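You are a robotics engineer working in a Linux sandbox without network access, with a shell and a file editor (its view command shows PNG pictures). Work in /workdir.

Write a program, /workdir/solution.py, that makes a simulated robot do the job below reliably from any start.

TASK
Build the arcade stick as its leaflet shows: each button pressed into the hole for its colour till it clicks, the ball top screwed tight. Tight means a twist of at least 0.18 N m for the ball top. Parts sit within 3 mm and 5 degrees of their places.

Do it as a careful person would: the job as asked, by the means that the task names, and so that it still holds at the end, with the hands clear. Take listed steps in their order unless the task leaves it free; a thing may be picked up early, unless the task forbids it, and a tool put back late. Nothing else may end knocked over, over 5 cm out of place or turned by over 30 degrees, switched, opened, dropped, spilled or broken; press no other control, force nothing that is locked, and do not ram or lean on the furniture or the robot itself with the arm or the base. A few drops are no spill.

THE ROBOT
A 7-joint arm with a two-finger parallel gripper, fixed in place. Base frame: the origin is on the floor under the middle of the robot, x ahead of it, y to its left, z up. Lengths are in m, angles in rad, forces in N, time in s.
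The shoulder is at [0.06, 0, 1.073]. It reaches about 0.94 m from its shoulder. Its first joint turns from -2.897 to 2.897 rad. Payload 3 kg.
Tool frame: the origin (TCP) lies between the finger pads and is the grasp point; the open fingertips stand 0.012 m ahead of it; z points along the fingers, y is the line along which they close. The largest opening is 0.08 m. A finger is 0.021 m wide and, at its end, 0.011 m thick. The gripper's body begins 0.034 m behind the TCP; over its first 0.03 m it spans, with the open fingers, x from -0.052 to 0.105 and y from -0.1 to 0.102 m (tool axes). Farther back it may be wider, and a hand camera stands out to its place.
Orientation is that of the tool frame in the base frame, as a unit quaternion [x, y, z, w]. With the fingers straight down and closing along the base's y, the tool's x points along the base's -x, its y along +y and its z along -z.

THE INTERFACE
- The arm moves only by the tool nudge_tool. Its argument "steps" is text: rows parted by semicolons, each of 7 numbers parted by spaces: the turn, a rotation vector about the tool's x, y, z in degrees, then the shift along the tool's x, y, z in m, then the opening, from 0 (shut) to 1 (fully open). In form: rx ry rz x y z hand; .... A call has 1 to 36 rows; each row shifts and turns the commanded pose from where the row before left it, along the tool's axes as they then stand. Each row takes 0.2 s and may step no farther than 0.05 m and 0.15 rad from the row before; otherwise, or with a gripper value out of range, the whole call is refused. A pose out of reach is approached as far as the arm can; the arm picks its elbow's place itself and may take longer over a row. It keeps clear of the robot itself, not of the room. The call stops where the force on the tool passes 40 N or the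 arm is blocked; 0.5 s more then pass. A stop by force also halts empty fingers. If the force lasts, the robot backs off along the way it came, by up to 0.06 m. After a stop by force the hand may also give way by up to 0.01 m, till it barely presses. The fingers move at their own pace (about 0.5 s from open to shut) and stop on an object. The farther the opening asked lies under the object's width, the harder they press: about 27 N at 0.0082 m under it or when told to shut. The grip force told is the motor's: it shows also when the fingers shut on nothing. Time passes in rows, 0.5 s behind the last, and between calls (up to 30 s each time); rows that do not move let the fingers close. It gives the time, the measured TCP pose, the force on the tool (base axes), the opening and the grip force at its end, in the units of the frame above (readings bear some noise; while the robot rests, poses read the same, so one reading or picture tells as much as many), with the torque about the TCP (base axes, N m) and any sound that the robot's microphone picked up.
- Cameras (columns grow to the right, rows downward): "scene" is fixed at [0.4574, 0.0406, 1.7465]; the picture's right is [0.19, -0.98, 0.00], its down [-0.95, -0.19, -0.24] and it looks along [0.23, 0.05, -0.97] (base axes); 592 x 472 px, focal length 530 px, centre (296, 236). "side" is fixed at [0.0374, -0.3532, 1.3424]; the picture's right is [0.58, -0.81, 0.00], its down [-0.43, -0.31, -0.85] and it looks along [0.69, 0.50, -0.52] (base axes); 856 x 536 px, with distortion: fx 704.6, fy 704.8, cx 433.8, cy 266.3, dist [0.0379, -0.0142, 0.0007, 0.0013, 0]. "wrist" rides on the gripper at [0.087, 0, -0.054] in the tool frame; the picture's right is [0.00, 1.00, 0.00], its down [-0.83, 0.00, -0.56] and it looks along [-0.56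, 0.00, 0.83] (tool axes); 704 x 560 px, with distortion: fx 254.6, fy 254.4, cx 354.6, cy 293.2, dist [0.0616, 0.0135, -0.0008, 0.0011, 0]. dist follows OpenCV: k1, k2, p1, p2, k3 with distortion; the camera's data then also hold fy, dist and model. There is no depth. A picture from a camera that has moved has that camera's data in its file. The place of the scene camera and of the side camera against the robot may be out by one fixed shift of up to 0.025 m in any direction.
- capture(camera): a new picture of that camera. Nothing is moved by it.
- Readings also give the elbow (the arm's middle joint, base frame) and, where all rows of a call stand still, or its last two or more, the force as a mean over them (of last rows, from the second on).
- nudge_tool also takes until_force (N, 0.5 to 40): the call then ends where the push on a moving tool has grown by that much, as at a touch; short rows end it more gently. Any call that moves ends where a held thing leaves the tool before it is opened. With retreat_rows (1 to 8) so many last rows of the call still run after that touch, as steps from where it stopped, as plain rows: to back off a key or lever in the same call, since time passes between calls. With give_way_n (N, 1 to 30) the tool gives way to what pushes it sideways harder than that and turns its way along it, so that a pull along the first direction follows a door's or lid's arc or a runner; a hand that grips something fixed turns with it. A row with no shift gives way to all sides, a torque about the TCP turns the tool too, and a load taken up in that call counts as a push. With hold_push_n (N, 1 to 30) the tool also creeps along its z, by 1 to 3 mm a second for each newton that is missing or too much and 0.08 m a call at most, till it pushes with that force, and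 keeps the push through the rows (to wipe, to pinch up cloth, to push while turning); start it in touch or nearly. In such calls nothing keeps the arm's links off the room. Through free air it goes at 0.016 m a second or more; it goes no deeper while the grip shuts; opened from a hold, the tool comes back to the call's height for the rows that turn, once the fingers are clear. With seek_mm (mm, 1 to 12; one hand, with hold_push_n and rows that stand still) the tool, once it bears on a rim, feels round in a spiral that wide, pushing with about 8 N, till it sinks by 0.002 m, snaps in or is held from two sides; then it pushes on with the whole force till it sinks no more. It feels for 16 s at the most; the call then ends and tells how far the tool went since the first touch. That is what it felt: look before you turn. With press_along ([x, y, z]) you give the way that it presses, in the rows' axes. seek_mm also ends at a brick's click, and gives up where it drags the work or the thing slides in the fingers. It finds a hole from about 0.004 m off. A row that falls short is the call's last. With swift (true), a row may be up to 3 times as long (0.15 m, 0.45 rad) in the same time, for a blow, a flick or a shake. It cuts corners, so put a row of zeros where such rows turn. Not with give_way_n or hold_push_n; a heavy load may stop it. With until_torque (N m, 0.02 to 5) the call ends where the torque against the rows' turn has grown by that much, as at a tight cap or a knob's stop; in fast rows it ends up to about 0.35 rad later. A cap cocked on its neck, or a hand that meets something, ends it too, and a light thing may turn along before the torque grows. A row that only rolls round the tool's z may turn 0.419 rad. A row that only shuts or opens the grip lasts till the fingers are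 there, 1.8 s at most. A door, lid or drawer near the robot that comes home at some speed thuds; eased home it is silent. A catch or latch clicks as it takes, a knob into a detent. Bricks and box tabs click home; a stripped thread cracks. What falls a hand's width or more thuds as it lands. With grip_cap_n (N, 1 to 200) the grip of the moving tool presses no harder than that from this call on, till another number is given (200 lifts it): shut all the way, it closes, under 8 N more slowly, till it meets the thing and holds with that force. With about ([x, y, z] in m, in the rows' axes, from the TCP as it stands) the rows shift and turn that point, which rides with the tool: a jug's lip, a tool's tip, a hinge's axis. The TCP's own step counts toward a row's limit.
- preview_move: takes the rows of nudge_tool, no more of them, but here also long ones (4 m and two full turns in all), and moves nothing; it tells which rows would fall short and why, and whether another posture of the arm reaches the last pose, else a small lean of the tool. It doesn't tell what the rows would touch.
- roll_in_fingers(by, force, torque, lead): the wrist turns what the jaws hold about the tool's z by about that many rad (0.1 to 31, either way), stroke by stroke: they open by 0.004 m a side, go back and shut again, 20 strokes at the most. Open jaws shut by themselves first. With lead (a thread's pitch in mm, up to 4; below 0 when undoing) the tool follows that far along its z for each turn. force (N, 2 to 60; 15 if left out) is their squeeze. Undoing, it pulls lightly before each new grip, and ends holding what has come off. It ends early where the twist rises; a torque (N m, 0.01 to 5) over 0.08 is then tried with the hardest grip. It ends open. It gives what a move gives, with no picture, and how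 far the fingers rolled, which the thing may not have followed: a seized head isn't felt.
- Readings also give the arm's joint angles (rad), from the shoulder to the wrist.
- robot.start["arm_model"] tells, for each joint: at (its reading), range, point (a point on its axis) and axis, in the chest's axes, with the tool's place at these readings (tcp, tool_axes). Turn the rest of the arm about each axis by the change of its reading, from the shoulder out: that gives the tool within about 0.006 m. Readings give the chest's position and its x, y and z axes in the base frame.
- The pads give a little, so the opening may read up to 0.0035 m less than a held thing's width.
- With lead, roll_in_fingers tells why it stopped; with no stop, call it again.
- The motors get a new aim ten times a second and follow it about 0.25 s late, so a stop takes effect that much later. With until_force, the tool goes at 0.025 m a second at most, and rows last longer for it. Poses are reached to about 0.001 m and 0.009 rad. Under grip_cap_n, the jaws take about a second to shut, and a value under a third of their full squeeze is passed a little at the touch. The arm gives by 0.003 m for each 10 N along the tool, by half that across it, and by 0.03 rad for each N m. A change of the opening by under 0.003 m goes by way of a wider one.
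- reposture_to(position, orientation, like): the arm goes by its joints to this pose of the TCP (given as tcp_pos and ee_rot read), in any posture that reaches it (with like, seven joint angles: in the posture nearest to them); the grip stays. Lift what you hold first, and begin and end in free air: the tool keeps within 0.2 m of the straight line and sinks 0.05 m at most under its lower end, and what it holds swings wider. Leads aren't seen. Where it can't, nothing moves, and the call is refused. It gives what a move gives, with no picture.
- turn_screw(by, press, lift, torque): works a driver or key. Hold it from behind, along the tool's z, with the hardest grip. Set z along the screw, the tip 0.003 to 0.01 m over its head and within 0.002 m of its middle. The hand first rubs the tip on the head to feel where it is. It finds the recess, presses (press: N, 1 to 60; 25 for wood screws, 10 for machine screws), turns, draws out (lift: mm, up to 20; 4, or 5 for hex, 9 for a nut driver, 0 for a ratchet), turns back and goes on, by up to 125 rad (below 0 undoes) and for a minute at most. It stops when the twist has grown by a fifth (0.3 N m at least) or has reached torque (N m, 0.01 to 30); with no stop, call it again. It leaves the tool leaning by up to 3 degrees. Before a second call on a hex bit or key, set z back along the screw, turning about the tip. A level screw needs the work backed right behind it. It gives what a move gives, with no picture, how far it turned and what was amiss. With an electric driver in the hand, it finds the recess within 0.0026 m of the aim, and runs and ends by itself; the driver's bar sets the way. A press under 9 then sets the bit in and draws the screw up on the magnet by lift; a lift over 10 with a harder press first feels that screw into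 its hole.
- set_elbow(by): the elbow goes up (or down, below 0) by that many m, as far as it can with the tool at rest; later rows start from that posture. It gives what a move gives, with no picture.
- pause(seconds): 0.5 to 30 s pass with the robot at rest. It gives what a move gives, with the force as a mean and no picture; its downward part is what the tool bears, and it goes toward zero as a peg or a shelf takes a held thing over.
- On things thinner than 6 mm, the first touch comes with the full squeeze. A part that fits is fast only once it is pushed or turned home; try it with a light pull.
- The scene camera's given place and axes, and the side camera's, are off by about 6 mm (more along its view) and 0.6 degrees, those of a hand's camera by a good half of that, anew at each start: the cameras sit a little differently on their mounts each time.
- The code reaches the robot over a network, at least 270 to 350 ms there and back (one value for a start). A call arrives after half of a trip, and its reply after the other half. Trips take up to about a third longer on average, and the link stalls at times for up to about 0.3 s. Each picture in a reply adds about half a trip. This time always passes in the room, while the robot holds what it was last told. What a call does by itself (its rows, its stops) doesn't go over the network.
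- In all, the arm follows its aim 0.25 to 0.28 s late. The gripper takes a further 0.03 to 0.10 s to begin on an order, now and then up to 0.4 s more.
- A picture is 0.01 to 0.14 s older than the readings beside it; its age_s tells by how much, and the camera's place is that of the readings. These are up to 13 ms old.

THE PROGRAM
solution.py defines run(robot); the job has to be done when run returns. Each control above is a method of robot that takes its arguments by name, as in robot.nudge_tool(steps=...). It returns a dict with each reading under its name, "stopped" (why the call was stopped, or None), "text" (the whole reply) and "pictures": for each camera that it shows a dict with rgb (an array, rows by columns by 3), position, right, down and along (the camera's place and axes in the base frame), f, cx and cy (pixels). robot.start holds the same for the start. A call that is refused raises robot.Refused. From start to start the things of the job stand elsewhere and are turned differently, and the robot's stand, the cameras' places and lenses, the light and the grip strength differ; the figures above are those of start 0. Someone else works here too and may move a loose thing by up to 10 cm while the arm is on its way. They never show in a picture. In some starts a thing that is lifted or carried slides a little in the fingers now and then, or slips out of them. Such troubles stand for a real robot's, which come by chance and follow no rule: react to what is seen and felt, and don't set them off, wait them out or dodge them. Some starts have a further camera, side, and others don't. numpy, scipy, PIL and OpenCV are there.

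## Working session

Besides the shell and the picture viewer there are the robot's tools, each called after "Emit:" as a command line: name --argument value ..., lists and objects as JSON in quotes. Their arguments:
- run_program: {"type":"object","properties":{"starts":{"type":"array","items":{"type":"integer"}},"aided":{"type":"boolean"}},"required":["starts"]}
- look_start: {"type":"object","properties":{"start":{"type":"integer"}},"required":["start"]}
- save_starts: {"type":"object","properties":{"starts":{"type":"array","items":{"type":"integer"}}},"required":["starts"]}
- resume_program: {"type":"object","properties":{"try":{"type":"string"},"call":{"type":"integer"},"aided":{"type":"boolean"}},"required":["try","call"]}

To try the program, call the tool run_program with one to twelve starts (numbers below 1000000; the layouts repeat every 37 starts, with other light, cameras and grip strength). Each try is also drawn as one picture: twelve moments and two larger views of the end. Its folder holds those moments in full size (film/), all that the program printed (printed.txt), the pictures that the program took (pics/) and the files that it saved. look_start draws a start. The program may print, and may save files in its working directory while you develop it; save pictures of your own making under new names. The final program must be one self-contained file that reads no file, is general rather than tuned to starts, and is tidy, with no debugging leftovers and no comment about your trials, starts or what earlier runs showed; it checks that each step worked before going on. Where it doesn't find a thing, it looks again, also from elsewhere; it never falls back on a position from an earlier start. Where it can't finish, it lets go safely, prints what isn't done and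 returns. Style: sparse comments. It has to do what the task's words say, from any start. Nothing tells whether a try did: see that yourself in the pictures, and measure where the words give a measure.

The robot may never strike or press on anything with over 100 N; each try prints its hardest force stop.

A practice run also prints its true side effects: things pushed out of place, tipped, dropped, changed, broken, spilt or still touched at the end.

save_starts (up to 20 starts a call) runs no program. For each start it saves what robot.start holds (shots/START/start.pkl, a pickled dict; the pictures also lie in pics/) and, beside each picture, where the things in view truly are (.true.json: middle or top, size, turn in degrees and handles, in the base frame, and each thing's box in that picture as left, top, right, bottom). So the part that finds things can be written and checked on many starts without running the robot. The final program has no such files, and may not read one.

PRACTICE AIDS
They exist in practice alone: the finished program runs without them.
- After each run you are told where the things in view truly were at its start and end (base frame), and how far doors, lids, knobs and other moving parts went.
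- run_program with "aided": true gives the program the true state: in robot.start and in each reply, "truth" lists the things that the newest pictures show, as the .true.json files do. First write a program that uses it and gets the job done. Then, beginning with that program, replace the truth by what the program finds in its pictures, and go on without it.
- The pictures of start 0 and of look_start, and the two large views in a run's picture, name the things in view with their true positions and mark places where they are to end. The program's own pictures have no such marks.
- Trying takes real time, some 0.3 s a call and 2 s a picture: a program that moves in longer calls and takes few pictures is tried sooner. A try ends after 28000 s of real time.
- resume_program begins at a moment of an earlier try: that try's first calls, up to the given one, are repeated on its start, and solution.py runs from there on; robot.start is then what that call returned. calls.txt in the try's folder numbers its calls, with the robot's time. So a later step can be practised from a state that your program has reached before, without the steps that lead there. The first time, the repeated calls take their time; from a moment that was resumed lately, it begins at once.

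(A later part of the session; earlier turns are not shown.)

```bash
cd /workdir && cat src/a_see.py
```

```text
"""Assembles the arcade stick: nine buttons, then the shaft sleeve, the dust washer and the ball top.

All is measured with the wrist camera, which is first calibrated on the case's panel.
A tool pose is (x, y, z, yaw, pitch); the fingers always close along a level line.
"""
import copy
from dataclasses import dataclass, field

import cv2
import numpy as np
from scipy.ndimage import map_coordinates
from scipy.spatial.transform import Rotation

MM = 0.001
UP = np.array([0.0, 0.0, 1.0])
USUAL_DESK_HEIGHT = 0.74
SIGHT_OFFSET = 1.4 * MM * UP  # the panel's edges look this much lower than they feel

# The case, in its own frame: x runs from the stick to the buttons, z up from the panel.
CASE_HALF = np.array([143, 98]) * MM
PANEL_HALF = np.array([141.8, 96.7]) * MM
CASE_HEIGHT = 53.6 * MM
HOLES = np.array([(-32, 66, 0), (2, 6, 0), (35.5, 20, 0), (71.5, 20, 0), (107.5, 14, 0),
                  (-5, -33, 0), (28.5, -19, 0), (64.5, -19, 0), (100.5, -25, 0)]) * MM
HOLE_RADII = np.array([12] + [15] * 8) * MM
STRIPES = np.array([(-130, 98, -62.4, -68.7), (-130, 54, -72.2, -78.5), (-130, 12, -82, -88.3)]) * MM
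SHAFT = np.array([-84.5, -8, 0]) * MM
SHAFT_HEIGHT = 37 * MM
BUTTON_DEPTH = 18 * MM
STAND_HALF = np.array([100, 27.5]) * MM
STAND_HEIGHT, PEG_HEIGHT, PEG_PITCH, WASHER_REST = 11 * MM, 27 * MM, 65 * MM, 22 * MM

# The leaflet's order: start button, far row, near row, each row from the stick's side.
BUTTON_PLAN = ("start", "teal", "orange", "purple", "yellow", "purple", "yellow", "teal", "orange")

# Chroma is (a, b) = (log R/G, log B/G) against the panel's white. A colour is where all its i*a + j*b > k.
WOOD = np.array([0.20, -0.23])
COLOURS = {"teal": [(-0.75, -0.66, 0.13), (-1, 0, -0.04)],
           "purple": [(0.75, 0.66, 0.20), (-0.3, 1, 0.02)],
           "red": [(1, 0, 0.55), (0.45, 1, 0), (0.2, -1, 0)],
           "orange": [(0.65, -0.76, 0.60), (-0.55, -1, 0), (1, 0.49, 0)],
           "yellow": [(0, -1, 0.56), (-1, -0.38, 0), (1, 0, -0.05)]}


class Shape:
    """A turned part, given as (height, radius) rings in mm from its underside up."""

    def __init__(self, colour, rings, grip_height):
        rings = np.array(rings) * MM
        self.colour, self.grip_height = colour, grip_height * MM
        self.height, self.radius = rings.max(0)
        self.points = np.concatenate([np.c_[r * circle(36), np.full(36, h - self.height / 2)] for h, r in rings])

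    def at(self, centre, axis=UP):
        mirror = axis + UP * np.copysign(1, axis[2])
        return centre + self.points @ (2 * np.outer(mirror, mirror) / (mirror @ mirror) - np.eye(3)) * np.sign(mirror[2])


@dataclass(eq=False)
class Part:
    kind: str
    centre: np.ndarray
    axis: np.ndarray = field(default_factory=UP.copy)
    match: float = 0.0

    @property
    def shape(self):
        return SHAPES.get(self.kind, SPHERE)

    @property
    def stands(self):
        return self.axis[2] > 0.95

    @property
    def points(self):
        return self.shape.at(self.centre, self.axis)


def unit(v):
    return v / np.linalg.norm(v, axis=-1, keepdims=True)


def distance(a, b):
    return float(np.linalg.norm(a[:2] - b[:2]))


def wrap(angle):
    return (angle + np.pi) % (2 * np.pi) - np.pi


def circle(n):
    angles = np.arange(n) * 2 * np.pi / n
    return np.c_[np.cos(angles), np.sin(angles)]


def about_z(angle):
    c, s = np.cos(angle), np.sin(angle)
    return np.array([[c, -s, 0], [s, c, 0], [0, 0, 1]])


def lattice(*ticks):
    return np.stack(np.meshgrid(*ticks, indexing="ij"), -1).reshape(-1, len(ticks))


def to_world(frame, points):
    """A frame is (x, y, z, yaw)."""
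    return frame[:3] + points @ about_z(frame[3]).T


def to_local(frame, points):
    return (points - frame[:3]) @ about_z(frame[3])


def box_distance(points, half):
    d = np.abs(points[..., :2]) - half
    return np.linalg.norm(np.maximum(d, 0), axis=-1) + np.minimum(d.max(-1), 0)


def prism(beside, above):
    """The distance to an upright solid from those to its side and to its top."""
    return np.where((beside > 0) & (above > 0), np.hypot(beside, above), np.maximum(beside, above))


def disc(radius):
    size = 2 * int(round(radius)) + 1
    return cv2.getStructuringElement(cv2.MORPH_ELLIPSE, (size, size))


def depth_inside(mask):
    return cv2.distanceTransform(mask.astype(np.uint8), cv2.DIST_L2, 5)


def opened(mask, radius):
    return cv2.morphologyEx(mask.astype(np.uint8), cv2.MORPH_OPEN, disc(radius)) > 0


def filled(mask, area):
    """The mask with its gaps of less than that area filled in."""
    return ~large_patches(~mask, min(area, np.count_nonzero(~mask) / 2))


def large_patches(mask, area):
    _, labels, stats, _ = cv2.connectedComponentsWithStats(mask.astype(np.uint8))
    return mask.astype(bool) & (stats[labels, cv2.CC_STAT_AREA] >= area)


BUTTON_RINGS = [(0, 14.3), (18, 14.7), (18, 16.5), (21, 16.5), (25.5, 12.3), (26, 8)]
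BALL_RINGS = [(15.5 + 17.5 * np.sin(a), 17.5 * np.cos(a)) for a in np.radians(np.linspace(-62.3, 90, 17))]
SHAPES = {colour: Shape(colour, BUTTON_RINGS, 26.5) for colour in ("teal", "orange", "purple", "yellow")}
SHAPES.update(start=Shape("black", [(h, r - 3) for h, r in BUTTON_RINGS], 26.5),
              sleeve=Shape("black", [(0, 7), (28, 7)], 25),
              washer=Shape("grey", [(0, 20), (2, 20)], 7),
              ball=Shape("red", BALL_RINGS, 18.5))
SPHERE = Shape("red", [(17.5 + 17.5 * np.sin(a), 17.5 * np.cos(a)) for a in np.radians(np.linspace(-90, 90, 19))], 0)


def finger_points(gap):
    """Surface points of both fingers in the tool frame."""
    outline = [(0, 12), (5.5, 12), (11, 12), (0, 4), (11, 4), (0, -4), (11, -4), (16, -4), (22, -4), (0, -13), (22, -13),
               (22, -23), (0, -34), (26, -34)]
    finger = np.array([(x, y + gap / 2 / MM, z) for x in (-10.5, 0, 10.5) for y, z in outline]) * MM
    return np.stack([finger, finger * [1, -1, 1]])


def panel_edges():
    """Points on the panel's edges, their normals towards the white, and which hole or flange each is on (or -1)."""
    rings = zip([*HOLES, *HOLES], [*HOLE_RADII, *HOLE_RADII + 1.5 * MM])
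    pieces = [(hole[:2] + r * circle(24), circle(24), i) for i, (hole, r) in enumerate(rings)]

    def line(a, b, normal, inset):
        length = distance(np.array(a), np.array(b))
        t = np.linspace(inset, length - inset, max(2, int(length / (7 * MM))))[:, None] / length
        pieces.append((a + t * np.subtract(b, a), np.tile(normal, (len(t), 1)), -1))

    x, y = PANEL_HALF
    for s in (-1, 1):
        line((-x, s * y), (x, s * y), (0, -s), 16 * MM)
        line((s * x, -y), (s * x, y), (-s, 0), 16 * MM)
    for left, right, top, bottom in STRIPES:
        line((left, top), (right, top), (0, 1), 8 * MM)
        line((left, bottom), (right, bottom), (0, -1), 10 * MM)
    points, normals = (np.concatenate([np.pad(p[k], ((0, 0), (0, 1))) for p in pieces]) for k in (0, 1))
    return points, normals, np.concatenate([np.full(len(p[0]), p[2]) for p in pieces])


EDGE_POINTS, EDGE_NORMALS, EDGE_RINGS = panel_edges()
ON_FLANGE = EDGE_RINGS >= len(HOLES)
CASE_CORNERS = lattice(CASE_HALF[0] * np.array([-1, 1]), CASE_HALF[1] * np.array([-1, 1]), [-CASE_HEIGHT, 0])


class View:
    """A wrist picture with its camera model and the pixels that the hand covers."""

    def __init__(self, picture, tool_position, tool_axes, gap):
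        u, _, vt = np.linalg.svd(np.c_[picture["right"], picture["down"], picture["along"]])
        self.given = np.array(picture["position"], float), u @ vt
        self.focal = np.array([picture["f"], picture.get("fy", picture["f"])])
        self.middle = np.array([picture["cx"], picture["cy"]])
        self.dist = np.array(picture.get("dist", np.zeros(5)), float)
        self.tool_position, self.tool_axes, self.gap = tool_position, tool_axes, gap
        rgb = picture["rgb"].astype(np.float32)
        self.whiteness = cv2.GaussianBlur(rgb.min(2), (0, 0), 0.5)
        self.rgb = cv2.GaussianBlur(rgb, (0, 0), 0.8)

    def aim(self, correction):
        position, axes = self.given
        self.position = position + axes @ correction[:3] + SIGHT_OFFSET
        self.axes = axes @ Rotation.from_rotvec(correction[3:]).as_matrix()

    def prepare(self, correction, white):
        self.aim(correction)
        balanced = self.rgb * (white.mean() / white).astype(np.float32)
        logs = np.log(balanced + 6)
        self.chroma = logs[..., [0, 2]] - logs[..., [1]]
        self.light = balanced.max(2)
        self.warmth = balanced[..., 0] - balanced[..., 2]
        self.neutral = np.linalg.norm(self.chroma, axis=2) < 0.13
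        self.wood = np.linalg.norm(self.chroma - 1.25 * WOOD, axis=2) < 0.17
        self.level = np.percentile(self.light[self.wood], 70) if self.wood.mean() > 0.02 else np.median(self.light)
        self.wood &= self.light > 0.25 * self.level
        self.hand = self.cover(self.from_tool(finger_points(self.gap)), 3)
        self.hand[int(self.project(self.from_tool([0.022, 0, -0.034]))[1]):] = True
        self.hidden = self.hand

    def from_tool(self, points):
        return self.tool_position + np.asarray(points) @ self.tool_axes.T

    def project(self, points):
        local = (points - self.position) @ self.axes
        xy = np.clip(local[..., :2] / np.maximum(local[..., 2:], 1e-4), -3, 3)
        x, y, r = xy[..., 0], xy[..., 1], (xy ** 2).sum(-1)
        k1, k2, p1, p2, k3 = self.dist
        gain = 1 + np.minimum(r, 4) * (k1 + np.minimum(r, 4) * (k2 + np.minimum(r, 4) * k3))
        bent = np.stack([x * gain + 2 * p1 * x * y + p2 * (r + 2 * x * x),
                         y * gain + 2 * p2 * x * y + p1 * (r + 2 * y * y)], -1)
        return bent * self.focal + self.middle

    def ray(self, pixel):
        normalised = ((np.asarray(pixel, float) - self.middle) / self.focal).reshape(1, 1, 2)
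        return unit(self.axes @ np.append(cv2.undistortPoints(normalised, np.eye(3), self.dist).ravel(), 1))

    def on_plane(self, pixel, z):
        ray = self.ray(pixel)
        return self.position + ray * (z - self.position[2]) / min(ray[2], -1e-3)

    def scale(self, point):
        """Pixels to the metre at a point."""
        return self.focal[0] / np.maximum((point - self.position) @ self.axes[:, 2], 0.01)

    def cover(self, solids, grow=0):
        """The pixels that convex solids, given by points, take up."""
        mask = np.zeros(self.light.shape, np.uint8)
        for points in solids:
            hull = cv2.convexHull(np.round(self.project(points) * 8).astype(np.int32))
            cv2.fillConvexPoly(mask, hull, 1, shift=3)
        return depth_inside(mask == 0) <= grow if grow else mask > 0

    def sample(self, image, points, outside=0.0):
        """An image's values where points (rows x columns x 3) are seen."""
        uv = self.project(points).astype(np.float32)
        return cv2.remap(image.astype(np.float32), uv[..., 0], uv[..., 1], cv2.INTER_LINEAR, borderValue=outside)

    def around(self, points, margin):
        """The piece of this view that shows the points."""
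        pixels, size = self.project(points), np.array(self.light.shape[::-1])
        low = np.clip(pixels.min(0) - margin, 0, size - 2).astype(int)
        high = np.clip(pixels.max(0) + margin, low + 2, size).astype(int)
        piece = copy.copy(self)
        piece.middle = self.middle - low
        for name, image in vars(self).items():
            if getattr(image, "shape", ())[:2] == self.light.shape:
                setattr(piece, name, image[low[1]:high[1], low[0]:high[0]])
        return piece

    def mask(self, colour):
        light, hidden = self.light / self.level, self.hidden
        if colour in COLOURS:
            return np.all([self.chroma @ (i, j) > k for i, j, k in COLOURS[colour]], 0) & (light > 0.13) & ~hidden
        cold = self.warmth < 0.095 * self.level if colour == "black" else self.chroma @ unit(WOOD) < 0.17
        coloured = opened(self.mask("teal") | self.mask("purple"), 2)
        return cold & (light < 0.62) & (depth_inside(~coloured) > 3) & ~hidden


class Grid:
    """A square raster on a level plane."""

    def __init__(self, centre, z, half, step):
        ticks = np.arange(-half, half + step / 2, step)
        self.step, self.corner = step, np.array(centre[:2]) - half
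        self.points = lattice(centre[0] + ticks, centre[1] + ticks, [z]).reshape(len(ticks), len(ticks), 3)

    def read(self, image, points):
        index = np.moveaxis((points[..., :2] - self.corner) / self.step, -1, 0)
        return map_coordinates(image, index, order=1, mode="nearest")

    def distance_to(self, mask):
        return np.minimum(depth_inside(~mask) - depth_inside(mask), 1000) * self.step

    def search(self, image, pattern, half, turns):
        """The frame in which pattern(local points) agrees best with an image, and the agreement."""
        offsets = Grid((0, 0), 0, np.ceil(half / self.step) * self.step, self.step).points
        margin = len(offsets) // 2
        padded = np.pad(image.astype(np.float32), margin)

        def attempt(yaw):
            scores = cv2.matchTemplate(padded, pattern(offsets @ about_z(yaw)).astype(np.float32), cv2.TM_CCORR)
            return float(scores.max()), np.append(self.points[np.unravel_index(scores.argmax(), scores.shape)], yaw)

        _, frame = max(map(attempt, turns), key=lambda found: found[0])
        score, frame = max(map(attempt, frame[3] + np.radians(np.arange(-4, 5))), key=lambda found: found[0])
        return frame, score


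def contrast(inside, outside):
    return inside / inside.sum() - outside / outside.sum()


def panel_pattern(points):
    x, y = points[..., 0], points[..., 1]
    marks = (np.linalg.norm(points[..., None, :] - HOLES, axis=-1) < HOLE_RADII).any(-1)
    for left, right, top, bottom in STRIPES:
        marks |= (x > left) & (x < right) & (y < top + MM) & (y > bottom - MM)
    edge = box_distance(points, PANEL_HALF)
    return contrast((edge < 0) & ~marks, 2.0 * marks + ((edge > 0) & (edge < 10 * MM)))


def stand_pattern(points):
    edge = box_distance(points, STAND_HALF)
    return contrast(edge < 0, (edge > 2 * MM) & (edge < 14 * MM))


def trace_edges(view, case, chosen, reach):
    """Where the chosen panel edges are in a picture, searching reach metres to both sides."""
    start = view.project(to_world(case, EDGE_POINTS[chosen]))
    span = view.project(to_world(case, EDGE_POINTS[chosen] + reach * EDGE_NORMALS[chosen])) - start
    tangent = view.project(to_world(case, EDGE_POINTS[chosen] + MM * np.cross(UP, EDGE_NORMALS[chosen]))) - start
    normal = unit(tangent[:, ::-1] * [1, -1])
    normal *= np.sign((normal * span).sum(1))[:, None]
    t = np.linspace(-1, 1, 41) * np.maximum((normal * span).sum(1), 2.0)[:, None]
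    dark, bright = (map_coordinates(view.whiteness, (start[:, None] + (t + d)[..., None] * normal[:, None]).T[::-1],
                                    order=1, mode="nearest").T for d in (-0.8, 0.8))
    rise = (bright - dark) / (bright.max(1, keepdims=True) + 10)
    peak = (rise * (1 - 0.3 * np.linspace(-1, 1, 41) ** 2)).argmax(1)[:, None]
< truncated lines 344-463 >
...se, free = case.copy(), list(free)
        for reach in (6 * MM, 4 * MM, 2.5 * MM, 1.5 * MM):
            chosen = self.visible_edges(view, case, hidden)
            crosswise = np.abs(EDGE_NORMALS[:, 0]) > 0.7
            if min(crosswise[chosen].sum(), (~crosswise[chosen]).sum()) < 10:
                return case, 0.0, None
            traced = trace_edges(view, case, chosen, reach)
            if len(traced[0]) < 15:
                return case, 0.0, None
            case += solve(lambda x: edge_errors(view, case + x @ np.eye(4)[free], traced, self.edge_bias),
                          np.zeros(len(free))) @ np.eye(4)[free]
        tolerance = 0.8 + 0.5 * MM * view.scale(to_world(case, EDGE_POINTS[traced[0]]))
        agreeing = traced[0][np.abs(edge_errors(view, case, traced, self.edge_bias)) < tolerance]
        return case, min(group[agreeing].sum() / group[chosen].sum() for group in (crosswise, ~crosswise)), traced

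    def search_case(self, view, hidden, free=(0, 1, 3)):
        z = self.desk + CASE_HEIGHT
        height = view.position[2] - z
        grid = Grid(view.position + view.axes[:, 2] * min(height, 0.3), z, min(0.25 + height, 0.6), 4 * MM)
        white = view.neutral & (view.light > 0.35 * np.percentile(view.light, 90))
        image = view.sample((2.0 * white - 1) * ~hidden, grid.points)
        frame, _ = grid.search(image, panel_pattern, 0.19, np.radians(np.arange(0, 360, 6)))
        return self.fit_case(view, frame, hidden, free)

    def locate_case(self, view, held=None):
        hidden = view.hand | view.cover([held.points] if held else [], 4)
        case, share, _ = self.fit_case(view, self.case, hidden)
        if share < 0.8:
            case, share, _ = max((case, share, None), self.search_case(view, hidden), key=lambda found: found[1])
        if share > 0.6:
            self.case = case
        return share > 0.6

    def take_white(self, view):
        points = lattice(np.linspace(-0.12, 0.12, 25), np.linspace(-0.05, 0.08, 14), [0])
        colours = view.sample(view.rgb, to_world(self.case, points)[None])[0]
        colours = colours[(colours.min(1) > 0.6 * np.median(colours)) & (colours.max(1) < 245)]
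        if len(colours) > 20:
            self.white = np.median(colours / colours.mean(1, keepdims=True), 0)

    def calibrate(self, views, traced):
        """Fits the camera's mount, the case and the desk's height to several views of the panel."""
        def errors(x):
            for view in views:
                view.aim(x[4:10])
            pixels = [edge_errors(view, x[:4], edges, x[10] / MM) for view, edges in zip(views, traced)]
            return np.concatenate(pixels + [x[4:7] / 0.01, x[7:10] / 0.02])

        x = solve(errors, np.r_[self.case, self.correction, 0.0], 8.0)
        for _ in range(2):
            x = solve(errors, x)
            errors(x)
            traced = [trace_edges(v, x[:4], self.visible_edges(v, x[:4], v.hand), 2 * MM) for v in views]
        worst = max(np.median(np.abs(edge_errors(v, x[:4], e, x[10] / MM))) for v, e in zip(views, traced))
        if worst < 0.6:
            self.case, self.correction, self.edge_bias = x[:4], x[4:10], x[10] / MM
            self.desk = x[2] - CASE_HEIGHT
        return worst < 0.6

    def floor_under(self, point, kind):
        """The height at which a part of this kind rests at this place."""
        if box_distance(to_local(self.case, point), PANEL_HALF) < 0:
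            return self.case[2]
        if self.stand is not None and box_distance(to_local(self.stand, point), STAND_HALF) < 0:
            on_peg = kind == "washer" and distance(point, self.stand) < 20 * MM
            return self.desk + (WASHER_REST if on_peg else STAND_HEIGHT)
        return self.desk

    def hide_known(self, view, held=None):
        """Marks the pixels in which no loose part can be made out."""
        holes = [to_world(self.case, hole + np.pad(r * circle(24), ((0, 0), (0, 1))))
                 for hole, r in zip(HOLES, HOLE_RADII)]
        panel = to_world(self.case, CASE_CORNERS[1::2] * [0.96, 0.94, 0])
        sides = view.cover(self.case_solids()[:1], 1) & ~view.cover([panel])
        view.hidden = view.hand | sides | view.cover(holes + self.case_solids()[1:] + ([held.points] if held else []), 2)

    def count_loose(self, kind):
        return max(BUTTON_PLAN.count(kind), 1) - sum(fitted == kind for fitted, _ in self.placed.values())

    def detect(self, view, among_clutter=False):
        """The loose parts that a picture shows."""
        found, highlight = [], (20 * MM * view.focal[0] / (view.position[2] - self.desk)) ** 2
        for colour in [*COLOURS, "black", "grey"]:
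            depth = depth_inside(filled(view.mask(colour), highlight))
            for _ in range(40):
                _, radius, _, pixel = cv2.minMaxLoc(depth)
                if radius < 1.9:
                    break
                cv2.circle(depth, pixel, int(1.8 * radius + 2), 0, -1)
                found += [self.identify(view, kind, pixel, radius, among_clutter) for kind in SHAPES
                          if SHAPES[kind].colour == colour and self.count_loose(kind)]
        kept = []
        for part in sorted(filter(None, found), key=lambda p: -p.match):
            if all(distance(part.centre, other.centre) > 18 * MM for other in kept):
                kept.append(part)
        return kept

    def identify(self, view, kind, pixel, radius, among_clutter):
        """The part of this kind that a blob is, if it has the size and shape and stands free."""
        shape = SHAPES[kind]
        spot = view.on_plane(pixel, self.case[2] + shape.height / 2)
        if box_distance(to_local(self.case, spot), PANEL_HALF) > 0:
            spot = view.on_plane(pixel, self.desk + 18 * MM)
        spot = view.on_plane(pixel, self.floor_under(spot, kind) + shape.height / 2)
        pixels = view.scale(spot)
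        if not 0.45 < (radius + 0.5) / pixels / shape.radius < 1.45 or distance(spot, view.position) > 0.65:
            return None
        if kind != "washer" and self.floor_under(spot, "washer") > self.floor_under(spot, kind):
            return None
        piece = view.around(shape.at(spot), 14 * MM * pixels + 5)
        ring = piece.cover([shape.at(spot)], 12 * MM * pixels + 2) & ~piece.hidden
        ring &= ~piece.cover([shape.at(spot)], 4 * MM * pixels + 1)
        ground = piece.wood | (np.linalg.norm(piece.chroma, axis=2) > 0.45) | piece.cover(self.case_solids()[:1])
        if not ring.any() or ground[ring].mean() < 0.4 or not (among_clutter or self.in_open(view, spot)):
            return None
        part = self.fit_resting([view], Part(kind, spot))
        return part if part.match > (0.5 if part.axis[2] > 0.9 else 0.72) and self.shown(view, part) > 0.7 else None

    def shown(self, view, part):
        """The share of a part's place that a picture shows."""
        piece = view.around(part.points, 2)
        inside = piece.cover([part.points]) & ~piece.hidden
        if part.centre[2] < self.case[2]:
            inside &= ~piece.cover(self.case_solids())
        return inside.sum() / max(cv2.contourArea(cv2.convexHull(view.project(part.points).astype(np.float32))), 1)

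    def fit_resting(self, views, part):
        """Fits a part that rests on something: standing, or else lying if that agrees better."""
        shape, floor = part.shape, self.floor_under(part.centre, part.kind)
        best = outline_fit(views, part, lambda x: (np.append(x, floor + shape.height / 2), UP), part.centre[:2])
        if best.match < 0.8 and part.kind == "sleeve":
            def lying(x):
                return np.append(x[:2], floor + shape.radius), about_z(x[2] * 50)[:, 0]

            for turn in np.radians([0, 60, 120]) / 50:
                other = outline_fit(views, part, lying, np.append(part.centre[:2], turn))
                if other.match > best.match + 0.06 * (best.axis[2] > 0.5):
                    best = other
        return best

    def in_open(self, view, point):
        """Whether a point is over the desk, with no clutter between it and the camera."""
        if self.walls is None:
            return True
        sight = point + np.linspace(0, 1, 40)[:, None] * (view.position - point)
        return self.grid.read(self.off_desk, point[None])[0] < -10 * MM and np.min(self.clutter_gaps(sight)) > 9 * MM

    def locate_stand(self, view):
        grid = Grid(self.case, self.desk + STAND_HEIGHT, 0.55, 3 * MM)
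        usable = view.wood & ~view.hand & ~view.cover(self.case_solids(), 4)
        tint = np.clip((-view.chroma[..., 1] - 0.5 * view.chroma[..., 0] - 0.13) / 0.13, 0, 1)
        image = view.sample((2 * tint - 1) * usable, grid.points)
        frame, score = grid.search(image, stand_pattern, 0.12, np.radians(np.arange(0, 180, 6)))
        before = -1 if self.stand is None else (image * stand_pattern(to_local(self.stand, grid.points))).sum()
        if score > max(0.7, before + 0.1):
            self.stand = frame

    def update(self, view, held=None):
        """Takes in a picture; tells whether the case could be measured in it."""
        case_seen = self.locate_case(view, held)
        self.locate_stand(view)
        self.hide_known(view, held)
        found = self.detect(view)
        for old in sorted(self.loose, key=lambda part: -part.match):
            new = next((p for p in found if distance(p.centre, old.centre) < 15 * MM), None)
            rivals = sum(p.kind == old.kind and p.match > old.match - 0.1 for p in found)
            if new is None and rivals < self.count_loose(old.kind) and not self.is_gone(view, old):
                found.append(old)
            elif new is not None and new.match < min(0.7, old.match):
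                found[found.index(new)] = old
        self.loose = found
        return case_seen

    def is_gone(self, view, part):
        if self.shown(view, part) < 0.7 or view.scale(part.centre) * part.shape.radius < 4:
            return False
        piece = view.around(part.points, 2)
        return piece.mask(part.shape.colour)[piece.cover([part.points])].mean() < 0.15

    def gather(self, view):
        """Adds what a picture shows of the desk's top to the evidence for the map."""
        if self.grid is None:
            self.grid = Grid(self.case, self.desk, 0.72, 4 * MM)
            self.votes = np.zeros((5, *self.grid.points.shape[:2]))
        points = self.grid.points
        sight = view.sample(~(view.hand | view.cover(self.case_solids(), 2)), points) > 0.9
        sight &= unit(view.position - points)[..., 2] > 0.35
        glare = (np.linalg.norm(view.chroma - 0.6 * WOOD, axis=2) < 0.08) & (view.light > view.level)
        masks = view.wood, view.wood | glare, view.neutral & (view.light > 0.4 * view.level), ~view.neutral & ~view.wood
        self.votes += [sight * view.sample(mask, points) for mask in masks] + [sight]
        self.hide_known(view)
        self.sightings += self.detect(view, among_clutter=True)

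    def map_desk(self, shoulder):
        """Finds the desk's edges and sorts what else stands on it by how high it may be."""
        grid, (wood, bare, pale, tinted, seen) = self.grid, self.votes
        top = large_patches(opened(wood > 0.6, 3), 0.01 / grid.step ** 2)
        rim = grid.points[top & (depth_inside(top) < 1.5) & (depth_inside(seen > 0) > 3)][:, :2]
        if len(rim) < 100:
            return False
        reach = rim @ circle(1440).T
        along = circle(1440)[np.exp((reach - reach.max(0)) / (3 * MM)).sum(0).argmax()]
        normals = np.array([along, -along, along[::-1] * [1, -1], along[::-1] * [-1, 1]])
        limits = (grid.points[top][:, :2] @ normals.T).max(0)
        closed = np.arange(4) != np.argmax(normals @ shoulder[:2] - limits)
        self.walls = normals[closed], limits[closed] + 10 * MM  # a wall may stand at any edge but the front
        self.off_desk = (grid.points[..., :2] @ normals.T - limits).max(-1)

        other = (self.off_desk < -12 * MM) & (seen > 0) & (bare < 0.6)
        other &= box_distance(to_local(self.case, grid.points), CASE_HALF) > 12 * MM
        for part in self.sightings:
            if sum(p.kind == part.kind and distance(p.centre, part.centre) < 7 * MM for p in self.sightings) > 1:
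                other &= np.linalg.norm(grid.points[..., :2] - part.centre[:2], axis=-1) > part.shape.radius + 18 * MM
        mat, sheet = (grid.distance_to(large_patches(opened(other & (votes > 0.6 * seen), 1), 0.012 / grid.step ** 2))
                      for votes in (tinted, pale))
        sheet = filled(sheet < 12 * MM, np.inf) & other & (mat > 0.08)
        mat = grid.distance_to(filled(mat < 8 * MM, np.inf)) + 8 * MM
        self.to_mat, self.to_sheet = mat, grid.distance_to(filled(sheet, np.inf))
        self.to_tall = grid.distance_to(opened(other & (mat > 0) & (self.to_sheet > 0), 2))
        return True

    def clutter_gaps(self, points):
        """Distances from points to the mat, to tall clutter and to the leaning leaflets."""
        height = points[..., 2] - self.desk
        mat, tall, sheet = (self.grid.read(image, points) for image in (self.to_mat, self.to_tall, self.to_sheet))
        return [prism(mat, height - 0.04), prism(tall, height - 0.135),
                np.maximum(0.55 * height + 0.83 * sheet, height - 0.28)]

    def room_gaps(self, points):
        """Distances from points to the walls and the clutter."""
        if self.walls is None:
            return [np.ones(points.shape[:-1])]
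        normals, limits = self.walls
        return [(limits - points[..., :2] @ normals.T).min(-1), *self.clutter_gaps(points)]

    def gaps(self, points, but=None):
        """The least distance from each set of points to each kind of obstacle, less a margin for error."""
        def post(base, radius, top):
            return prism(np.linalg.norm(points[..., :2] - base[:2], axis=-1) - radius, z - top)

        def parts(some):
            return np.min([np.ones(z.shape)] + [post(p.centre, np.linalg.norm((p.points - p.centre)[:, :2], axis=1).max(),
                                                     p.points[:, 2].max()) for p in some if p is not but], 0)

        z, panel = points[..., 2], self.case[2]
        gaps = [gap - 5 * MM for gap in self.room_gaps(points)]
        gaps += [z - self.desk - MM, parts(self.loose) - 1.5 * MM, parts(self.fitted_parts()) - MM,
                 prism(box_distance(to_local(self.case, points), CASE_HALF + 2 * MM), z - panel - 2 * MM),
                 post(to_world(self.case, SHAFT), 6 * MM, panel + SHAFT_HEIGHT + 2 * MM)]
        if self.stand is not None:
            board = prism(box_distance(to_local(self.stand, points), STAND_HALF + 2 * MM), z - self.desk - STAND_HEIGHT)
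            pegs = [post(to_world(self.stand, np.array([k * PEG_PITCH, 0, 0])), 9 * MM, self.desk + PEG_HEIGHT)
                    for k in (-1, 0, 1)]
            gaps.append(np.min([board, *pegs], 0) - MM)
        return np.stack([gap.min(-1) for gap in gaps], -1)
```

```bash
cd /workdir && sed -n 340,466p src/a_see.py; echo ------; cat src/b_arm.py
```

```text
    dark, bright = (map_coordinates(view.whiteness, (start[:, None] + (t + d)[..., None] * normal[:, None]).T[::-1],
                                    order=1, mode="nearest").T for d in (-0.8, 0.8))
    rise = (bright - dark) / (bright.max(1, keepdims=True) + 10)
    peak = (rise * (1 - 0.3 * np.linspace(-1, 1, 41) ** 2)).argmax(1)[:, None]
    top, place = np.take_along_axis(rise, peak, 1), np.take_along_axis(t, peak, 1)
    weight = np.maximum(rise - 0.6 * top, 0) * (np.abs(t - place) < 2) + 1e-9
    found = start + ((weight * t).sum(1) / weight.sum(1))[:, None] * normal
    good = (top[:, 0] > 0.12) & (peak[:, 0] % 40 > 0)
    return chosen[good], found[good], normal[good]


def edge_errors(view, case, traced, bias):
    chosen, found, normal = traced
    return ((view.project(to_world(case, EDGE_POINTS[chosen])) - found) * normal).sum(1) - bias


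def solve(errors, start, scale=0.5, rounds=8):
    """Robust least squares for parameters of the order of millimetres."""
    x = np.array(start, float)
    for _ in range(rounds):
        now = errors(x)
        slopes = np.array([(errors(x + step) - now) * 100 for step in np.eye(len(x)) * MM / 100])
        weighted = slopes / (1 + (now / max(scale, np.median(np.abs(now)))) ** 2)
        step = np.linalg.solve(weighted @ slopes.T + 0.02 * np.eye(len(x)), weighted @ now)
        x -= step * MM
        if np.abs(step).max() < 0.02:
            break
    return x


def outline_fit(views, part, pose, start):
    """Fits pose(parameters) -> (centre, axis) of a part to the outline of its colour in the pictures."""
    shape, directions, x = part.shape, circle(32), np.append(start, 0.0)
    pieces = [view.around(part.points, 16 * MM * view.scale(part.centre) + 8) for view in views]
    masks = [piece.mask(shape.colour) for piece in pieces]
    for slack in (7 * MM, 4 * MM, 2.5 * MM):
        points, outlines = shape.at(*pose(x[:-1])), []
        for piece, mask in zip(pieces, masks):
            blob = mask & piece.cover([points], max(2, slack * piece.scale(part.centre)))
            blob = large_patches(opened(blob, 1), 0.1 * blob.sum())
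            if blob.sum() < 10:
                return Part(part.kind, part.centre, part.axis)
            pixels = piece.project(points)
            outermost = (pixels @ directions.T).argmax(0)
            beyond = np.round(pixels[outermost] + 3 * directions).T[::-1]
            weight = 1.0 - map_coordinates(piece.hidden.astype(np.uint8), beyond, order=0, cval=1)
            weight[points[outermost, 2] < points[:, 2].max() - 20 * MM] *= 0.4  # the foot stands in shade
            outlines.append((piece, (np.argwhere(blob)[:, ::-1] @ directions.T).max(0) + 0.3, weight))

        def errors(x):
            points = shape.at(*pose(x[:-1]))
            gaps = [((piece.project(points) @ directions.T).max(0) + x[-1] / MM - seen) * weight
                    for piece, seen, weight in outlines]
            return np.concatenate(gaps + [[x[-1] / MM] * 2])

        x = solve(errors, x, 1.0, 4)
    fitted = Part(part.kind, *pose(x[:-1]))
    fitted.match = np.mean([overlap(piece, mask, fitted) for piece, mask in zip(pieces, masks)])
    return fitted


def overlap(view, mask, part):
    """How well a part's outline agrees with a mask, up to 1."""
    inside = view.cover([part.points])
    near = view.cover([part.points], max(3, 7 * MM * view.scale(part.centre))) & ~view.hidden
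    if (inside & near).sum() < 0.3 * inside.sum() or not (mask & inside).any():
        return 0.0
    hull = np.zeros(mask.shape, np.uint8)
    cv2.fillConvexPoly(hull, cv2.convexHull(cv2.findNonZero((mask & inside).astype(np.uint8))), 1)
    common = 0.75 * ((hull > 0) & near).sum() + 0.25 * (mask & inside).sum()
    return float(common / ((inside | mask) & near).sum())


def ball_axis(view, ball):
    """The ball's axis if a picture shows its threaded hole, else None."""
    steps = np.arange(3000) + 0.5
    z, turn = 1 - steps / 1500, steps * np.pi * (3 - np.sqrt(5))
    holes = np.c_[np.sqrt(1 - z * z) * np.cos(turn), np.sqrt(1 - z * z) * np.sin(turn), z]
    sphere = outline_fit([view], Part("sphere", ball.centre), lambda x: (x, UP), ball.centre).centre
    holes = holes[holes @ unit(view.position - sphere) > 0.4]
    across = unit(np.cross(holes, UP))
    ring = circle(10) @ np.stack([across, np.cross(holes, across)], 1)
    inner, outer = (view.sample(view.rgb[..., 0], sphere + 15.5 * MM * holes[:, None] + r * ring) for r in (1.5 * MM, 5.5 * MM))
    darkness = 1 - (inner.mean(1) + 5) / (np.sort(outer, 1)[:, 1] + 5)
    return -holes[darkness.argmax()] if darkness.max() > 0.3 else None


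class Scene:
    """What is known of the desk and the things on it."""

    def __init__(self):
        self.correction, self.edge_bias, self.white = np.zeros(6), 0.0, np.ones(3)
        self.desk = USUAL_DESK_HEIGHT
        self.case = self.stand = self.grid = self.walls = self.votes = None
        self.loose, self.placed, self.sightings = [], {}, []

    def prepare(self, view):
        view.prepare(self.correction, self.white)
        return view

    def fitted_parts(self):
        return [Part(kind, to_world(self.case, local)) for kind, local in self.placed.values()]

    def fitted_solids(self, case):
        return [to_world(case, np.maximum(SHAPES[kind].at(local), [-1, -1, 0])) for kind, local in self.placed.values()]

    def case_solids(self):
        shaft = to_world(self.case, SHAFT + lattice([-0.005, 0.005], [-0.005, 0.005], [0, SHAFT_HEIGHT]))
        return [to_world(self.case, CASE_CORNERS), shaft] + self.fitted_solids(self.case)

    def visible_edges(self, view, case, hidden):
        fitted, points = view.cover(self.fitted_solids(case)), to_world(case, EDGE_POINTS)
        blocked = depth_inside(~hidden) <= 3
        blocked[:6] = blocked[:, :6] = blocked[:, -6:] = True
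        behind_fitted = np.where(ON_FLANGE, view.sample(fitted, to_world(case, EDGE_POINTS + 2 * MM * EDGE_NORMALS)[None]),
                                 view.sample(depth_inside(~fitted) <= 3, points[None]))
        clear = (view.sample(blocked, points[None], 1.0) + behind_fitted)[0] == 0
        taken = (EDGE_RINGS >= 0) & np.isin(EDGE_RINGS % len(HOLES), [k for k in self.placed if k in range(len(HOLES))])
        facing = (unit(to_local(case, view.position) - EDGE_POINTS) * EDGE_NORMALS).sum(1) > -0.1
        return np.flatnonzero(clear & np.where(ON_FLANGE, taken & facing, ~taken))

    def fit_case(self, view, case, hidden, free=(0, 1, 3)):
        """Refines a frame of the case; also gives the share of its edges that agree, and the traced edges."""
        case, free = case.copy(), list(free)
        for reach in (6 * MM, 4 * MM, 2.5 * MM, 1.5 * MM):
            chosen = self.visible_edges(view, case, hidden)
            crosswise = np.abs(EDGE_NORMALS[:, 0]) > 0.7
------


def tool_axes(poses):
    """Rotation matrices of poses; a pitch above zero lifts the camera's side of the hand."""
    yaw, pitch = poses[..., 3], poses[..., 4:]
    ahead = np.stack([np.cos(yaw), np.sin(yaw), np.zeros_like(yaw)], -1)
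    return np.stack([np.sin(pitch) * UP - np.cos(pitch) * ahead, np.cross(UP, ahead),
                     -np.cos(pitch) * UP - np.sin(pitch) * ahead], -1)


def raised(pose, by):
    return pose + by * np.eye(5)[2]


def at_height(poses, z):
    poses = np.array(poses, float)
    poses[..., 2] = z
    return poses


def hand_points(gap):
    """Surface points of the fingers, the palm, the camera on its stalk and the box opposite."""
    across = np.linspace(-102, 102, 19)
    x, y = lattice([-29, -19, -10, 0, 10, 19, 29], across).T
    palm = np.c_[x, y, -np.maximum(np.interp(np.abs(x), [10, 19, 29], [23, 26, 31]), np.interp(np.abs(y), [66, 102], [23, 37]))]
    pieces = [palm, lattice([-33, 33], across[::2], [-38, -65, -100]), lattice([-53, -40], [-24, -8, 8, 24], [-47, -85]),
              lattice([45, 60], [0], [-60]), lattice([72, 88, 105], [-16, 0, 16], [-49, -78])]
    return np.concatenate([np.concatenate(pieces) * MM, *finger_points(gap)])


class Arm:
    """Moves the tool, and foresees how the joints will follow it."""

    def __init__(self, robot):
        self.robot, self.heard, self.mounts = robot, "", []
        start, model = robot.start, robot.start["arm_model"]
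        chest, axes = np.array(start["chest position"]), np.array(start["chest axes"])
        self.rest, self.limits = np.array(model["at"]), np.array(model["range"])
        self.pivots, self.pivot_axes = chest + model["point"] @ axes, unit(model["axis"] @ axes)
        self.rest_tool = chest + model["tcp"] @ axes, (model["tool_axes"] @ axes).T
        self.shoulder = self.pivots[0]
        self.read(start)
        self.gap = self.width

    def read(self, reply):
        self.position, self.axes = np.array(reply["tcp_pos"]), Rotation.from_quat(reply["ee_rot"]).as_matrix()
        self.joints, self.width = np.array(reply["joint angles"]), reply["grip_width"]
        self.force = np.array(reply["ft_force"])
        self.heard += "".join(line for line in reply["text"].splitlines() if line.startswith("heard"))
        return reply["stopped"]

    def bearing(self, poses):
        return np.arctan2(poses[..., 1] - self.shoulder[1], poses[..., 0] - self.shoulder[0])

    def unwound(self, poses):
        """The poses with the yaws at which the wrist's last joint reaches them."""
        poses = np.array(poses, float)
        middle = self.bearing(poses) - self.limits[6].mean()
        poses[..., 3] = middle + wrap(poses[..., 3] - middle)
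        return poses

    @property
    def pose(self):
        yaw, middle = np.arctan2(-self.axes[0, 1], self.axes[1, 1]), self.bearing(self.position) - self.joints[6]
        return np.r_[self.position, middle + wrap(yaw - middle), np.arcsin(self.axes[2, 0])]

    def capture(self):
        """A wrist picture. The camera's place is read more finely than the tool's, so it renews that too."""
        picture = self.robot.capture(camera="wrist")["pictures"]["wrist"]
        view = View(picture, self.position, self.axes, self.width)
        position, axes = view.given
        self.mounts.append(axes.T @ np.c_[self.axes, self.position - position])
        mount = np.mean(self.mounts, 0)
        self.axes = view.tool_axes = Rotation.from_matrix(axes @ mount[:, :3]).as_matrix()
        self.position = view.tool_position = position + axes @ mount[:, 3]
        return view

    def follow(self, poses, **options):
        """Takes one row to each pose; gives the reason if it was stopped."""
        for first in range(0, len(poses), 34):
            position, axes, rows = self.position, self.axes, []
            for pose in poses[first:first + 34]:
                turned = tool_axes(pose)
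                turn = Rotation.from_matrix(axes.T @ turned).as_rotvec(degrees=True)
                rows.append([*turn, *(pose[:3] - position) @ axes])
                position, axes = pose[:3], turned
            stopped = self.nudge(rows + [[0] * 6] * 2, **options)
            if stopped:
                return stopped
        return None

    def nudge(self, rows, **options):
        steps = ";".join(" ".join(f"{value:.6f}" for value in (*row, min(self.gap / 0.08, 1))) for row in rows)
        return self.read(self.robot.nudge_tool(steps=steps, **options))

    def move(self, *waypoints, step=0.03, **options):
        poses, last = [], self.pose
        for goal in waypoints:
            change = goal - last
            rows = max(np.linalg.norm(change[:3]) / step, np.linalg.norm(change[3:]) / 0.11)
            if rows > 0.02 or goal is waypoints[-1]:
                poses += list(np.linspace(last, goal, int(np.ceil(rows)) + 1 + (rows == 0))[1:])
                last = goal
        return self.follow(poses, **options)

    def grip(self, gap):
        self.gap = gap
        self.nudge([[0] * 6] * 2)

    def chain(self, joints):
        """The pivots, their axes and the tool's place for each row of joint angles."""
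        turn, shift, pivots, axes = np.tile(np.eye(3), (len(joints), 1, 1)), np.zeros((len(joints), 3)), [], []
        for pivot, axis, angles in zip(self.pivots, self.pivot_axes, (joints - self.rest).T):
            pivots.append(turn @ pivot + shift)
            axes.append(turn @ axis)
            turn = turn @ Rotation.from_rotvec(angles[:, None] * axis).as_matrix()
            shift = pivots[-1] - turn @ pivot
        return np.stack(pivots, 1), np.stack(axes, 1), turn @ self.rest_tool[0] + shift, turn @ self.rest_tool[1]

    def foresee(self, paths):
        """For each path of poses: whether the joints can follow it, and the balls that hold the wrist on the way."""
        joints, able, balls = np.tile(self.joints, (len(paths), 1)), np.ones(len(paths), bool), []
        allowed = np.minimum(self.limits[:, 0] + 0.06, self.joints), np.maximum(self.limits[:, 1] - 0.06, self.joints)
        for poses in paths.transpose(1, 0, 2):
            for _ in range(3):
                pivots, axes, position, turn = self.chain(joints)
                error = np.c_[poses[:, :3] - position,
                              Rotation.from_matrix(tool_axes(poses) @ turn.transpose(0, 2, 1)).as_rotvec()]
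                rates = np.concatenate([np.cross(axes, position[:, None] - pivots), axes], 2)
                pull = np.linalg.solve(rates.transpose(0, 2, 1) @ rates + 1e-5 * np.eye(6), error[..., None])
                joints = joints + np.clip((rates @ pull)[..., 0], -0.5, 0.5)
            able &= (np.abs(error).max(1) < 2 * MM) & ((joints >= allowed[0]) & (joints <= allowed[1])).all(1)
            wrist, forearm, side = pivots[:, 4], axes[:, 4], axes[:, 5]
            balls.append([wrist, wrist + 0.075 * side, wrist + 0.075 * side - 0.09 * forearm, wrist - 0.18 * forearm]
                         + [position - back * turn[..., 2] for back in (0.135, 0.18, 0.225)])
        return able, np.transpose(balls, (2, 0, 1, 3)), joints

    def is_twisted(self):
        return abs(self.joints[2]) > 0.8

    def untwist(self):
        """Brings the elbow back over the line from the shoulder to the wrist."""
        bearing = self.bearing(self.position)
        upright = [bearing, -0.2, 0, self.joints[3], 0, 1.1, bearing - self.pose[3]]
        self.read(self.robot.reposture_to(position=self.position.tolist(), like=[float(q) for q in upright],
                                          orientation=Rotation.from_matrix(self.axes).as_quat().tolist()))
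```

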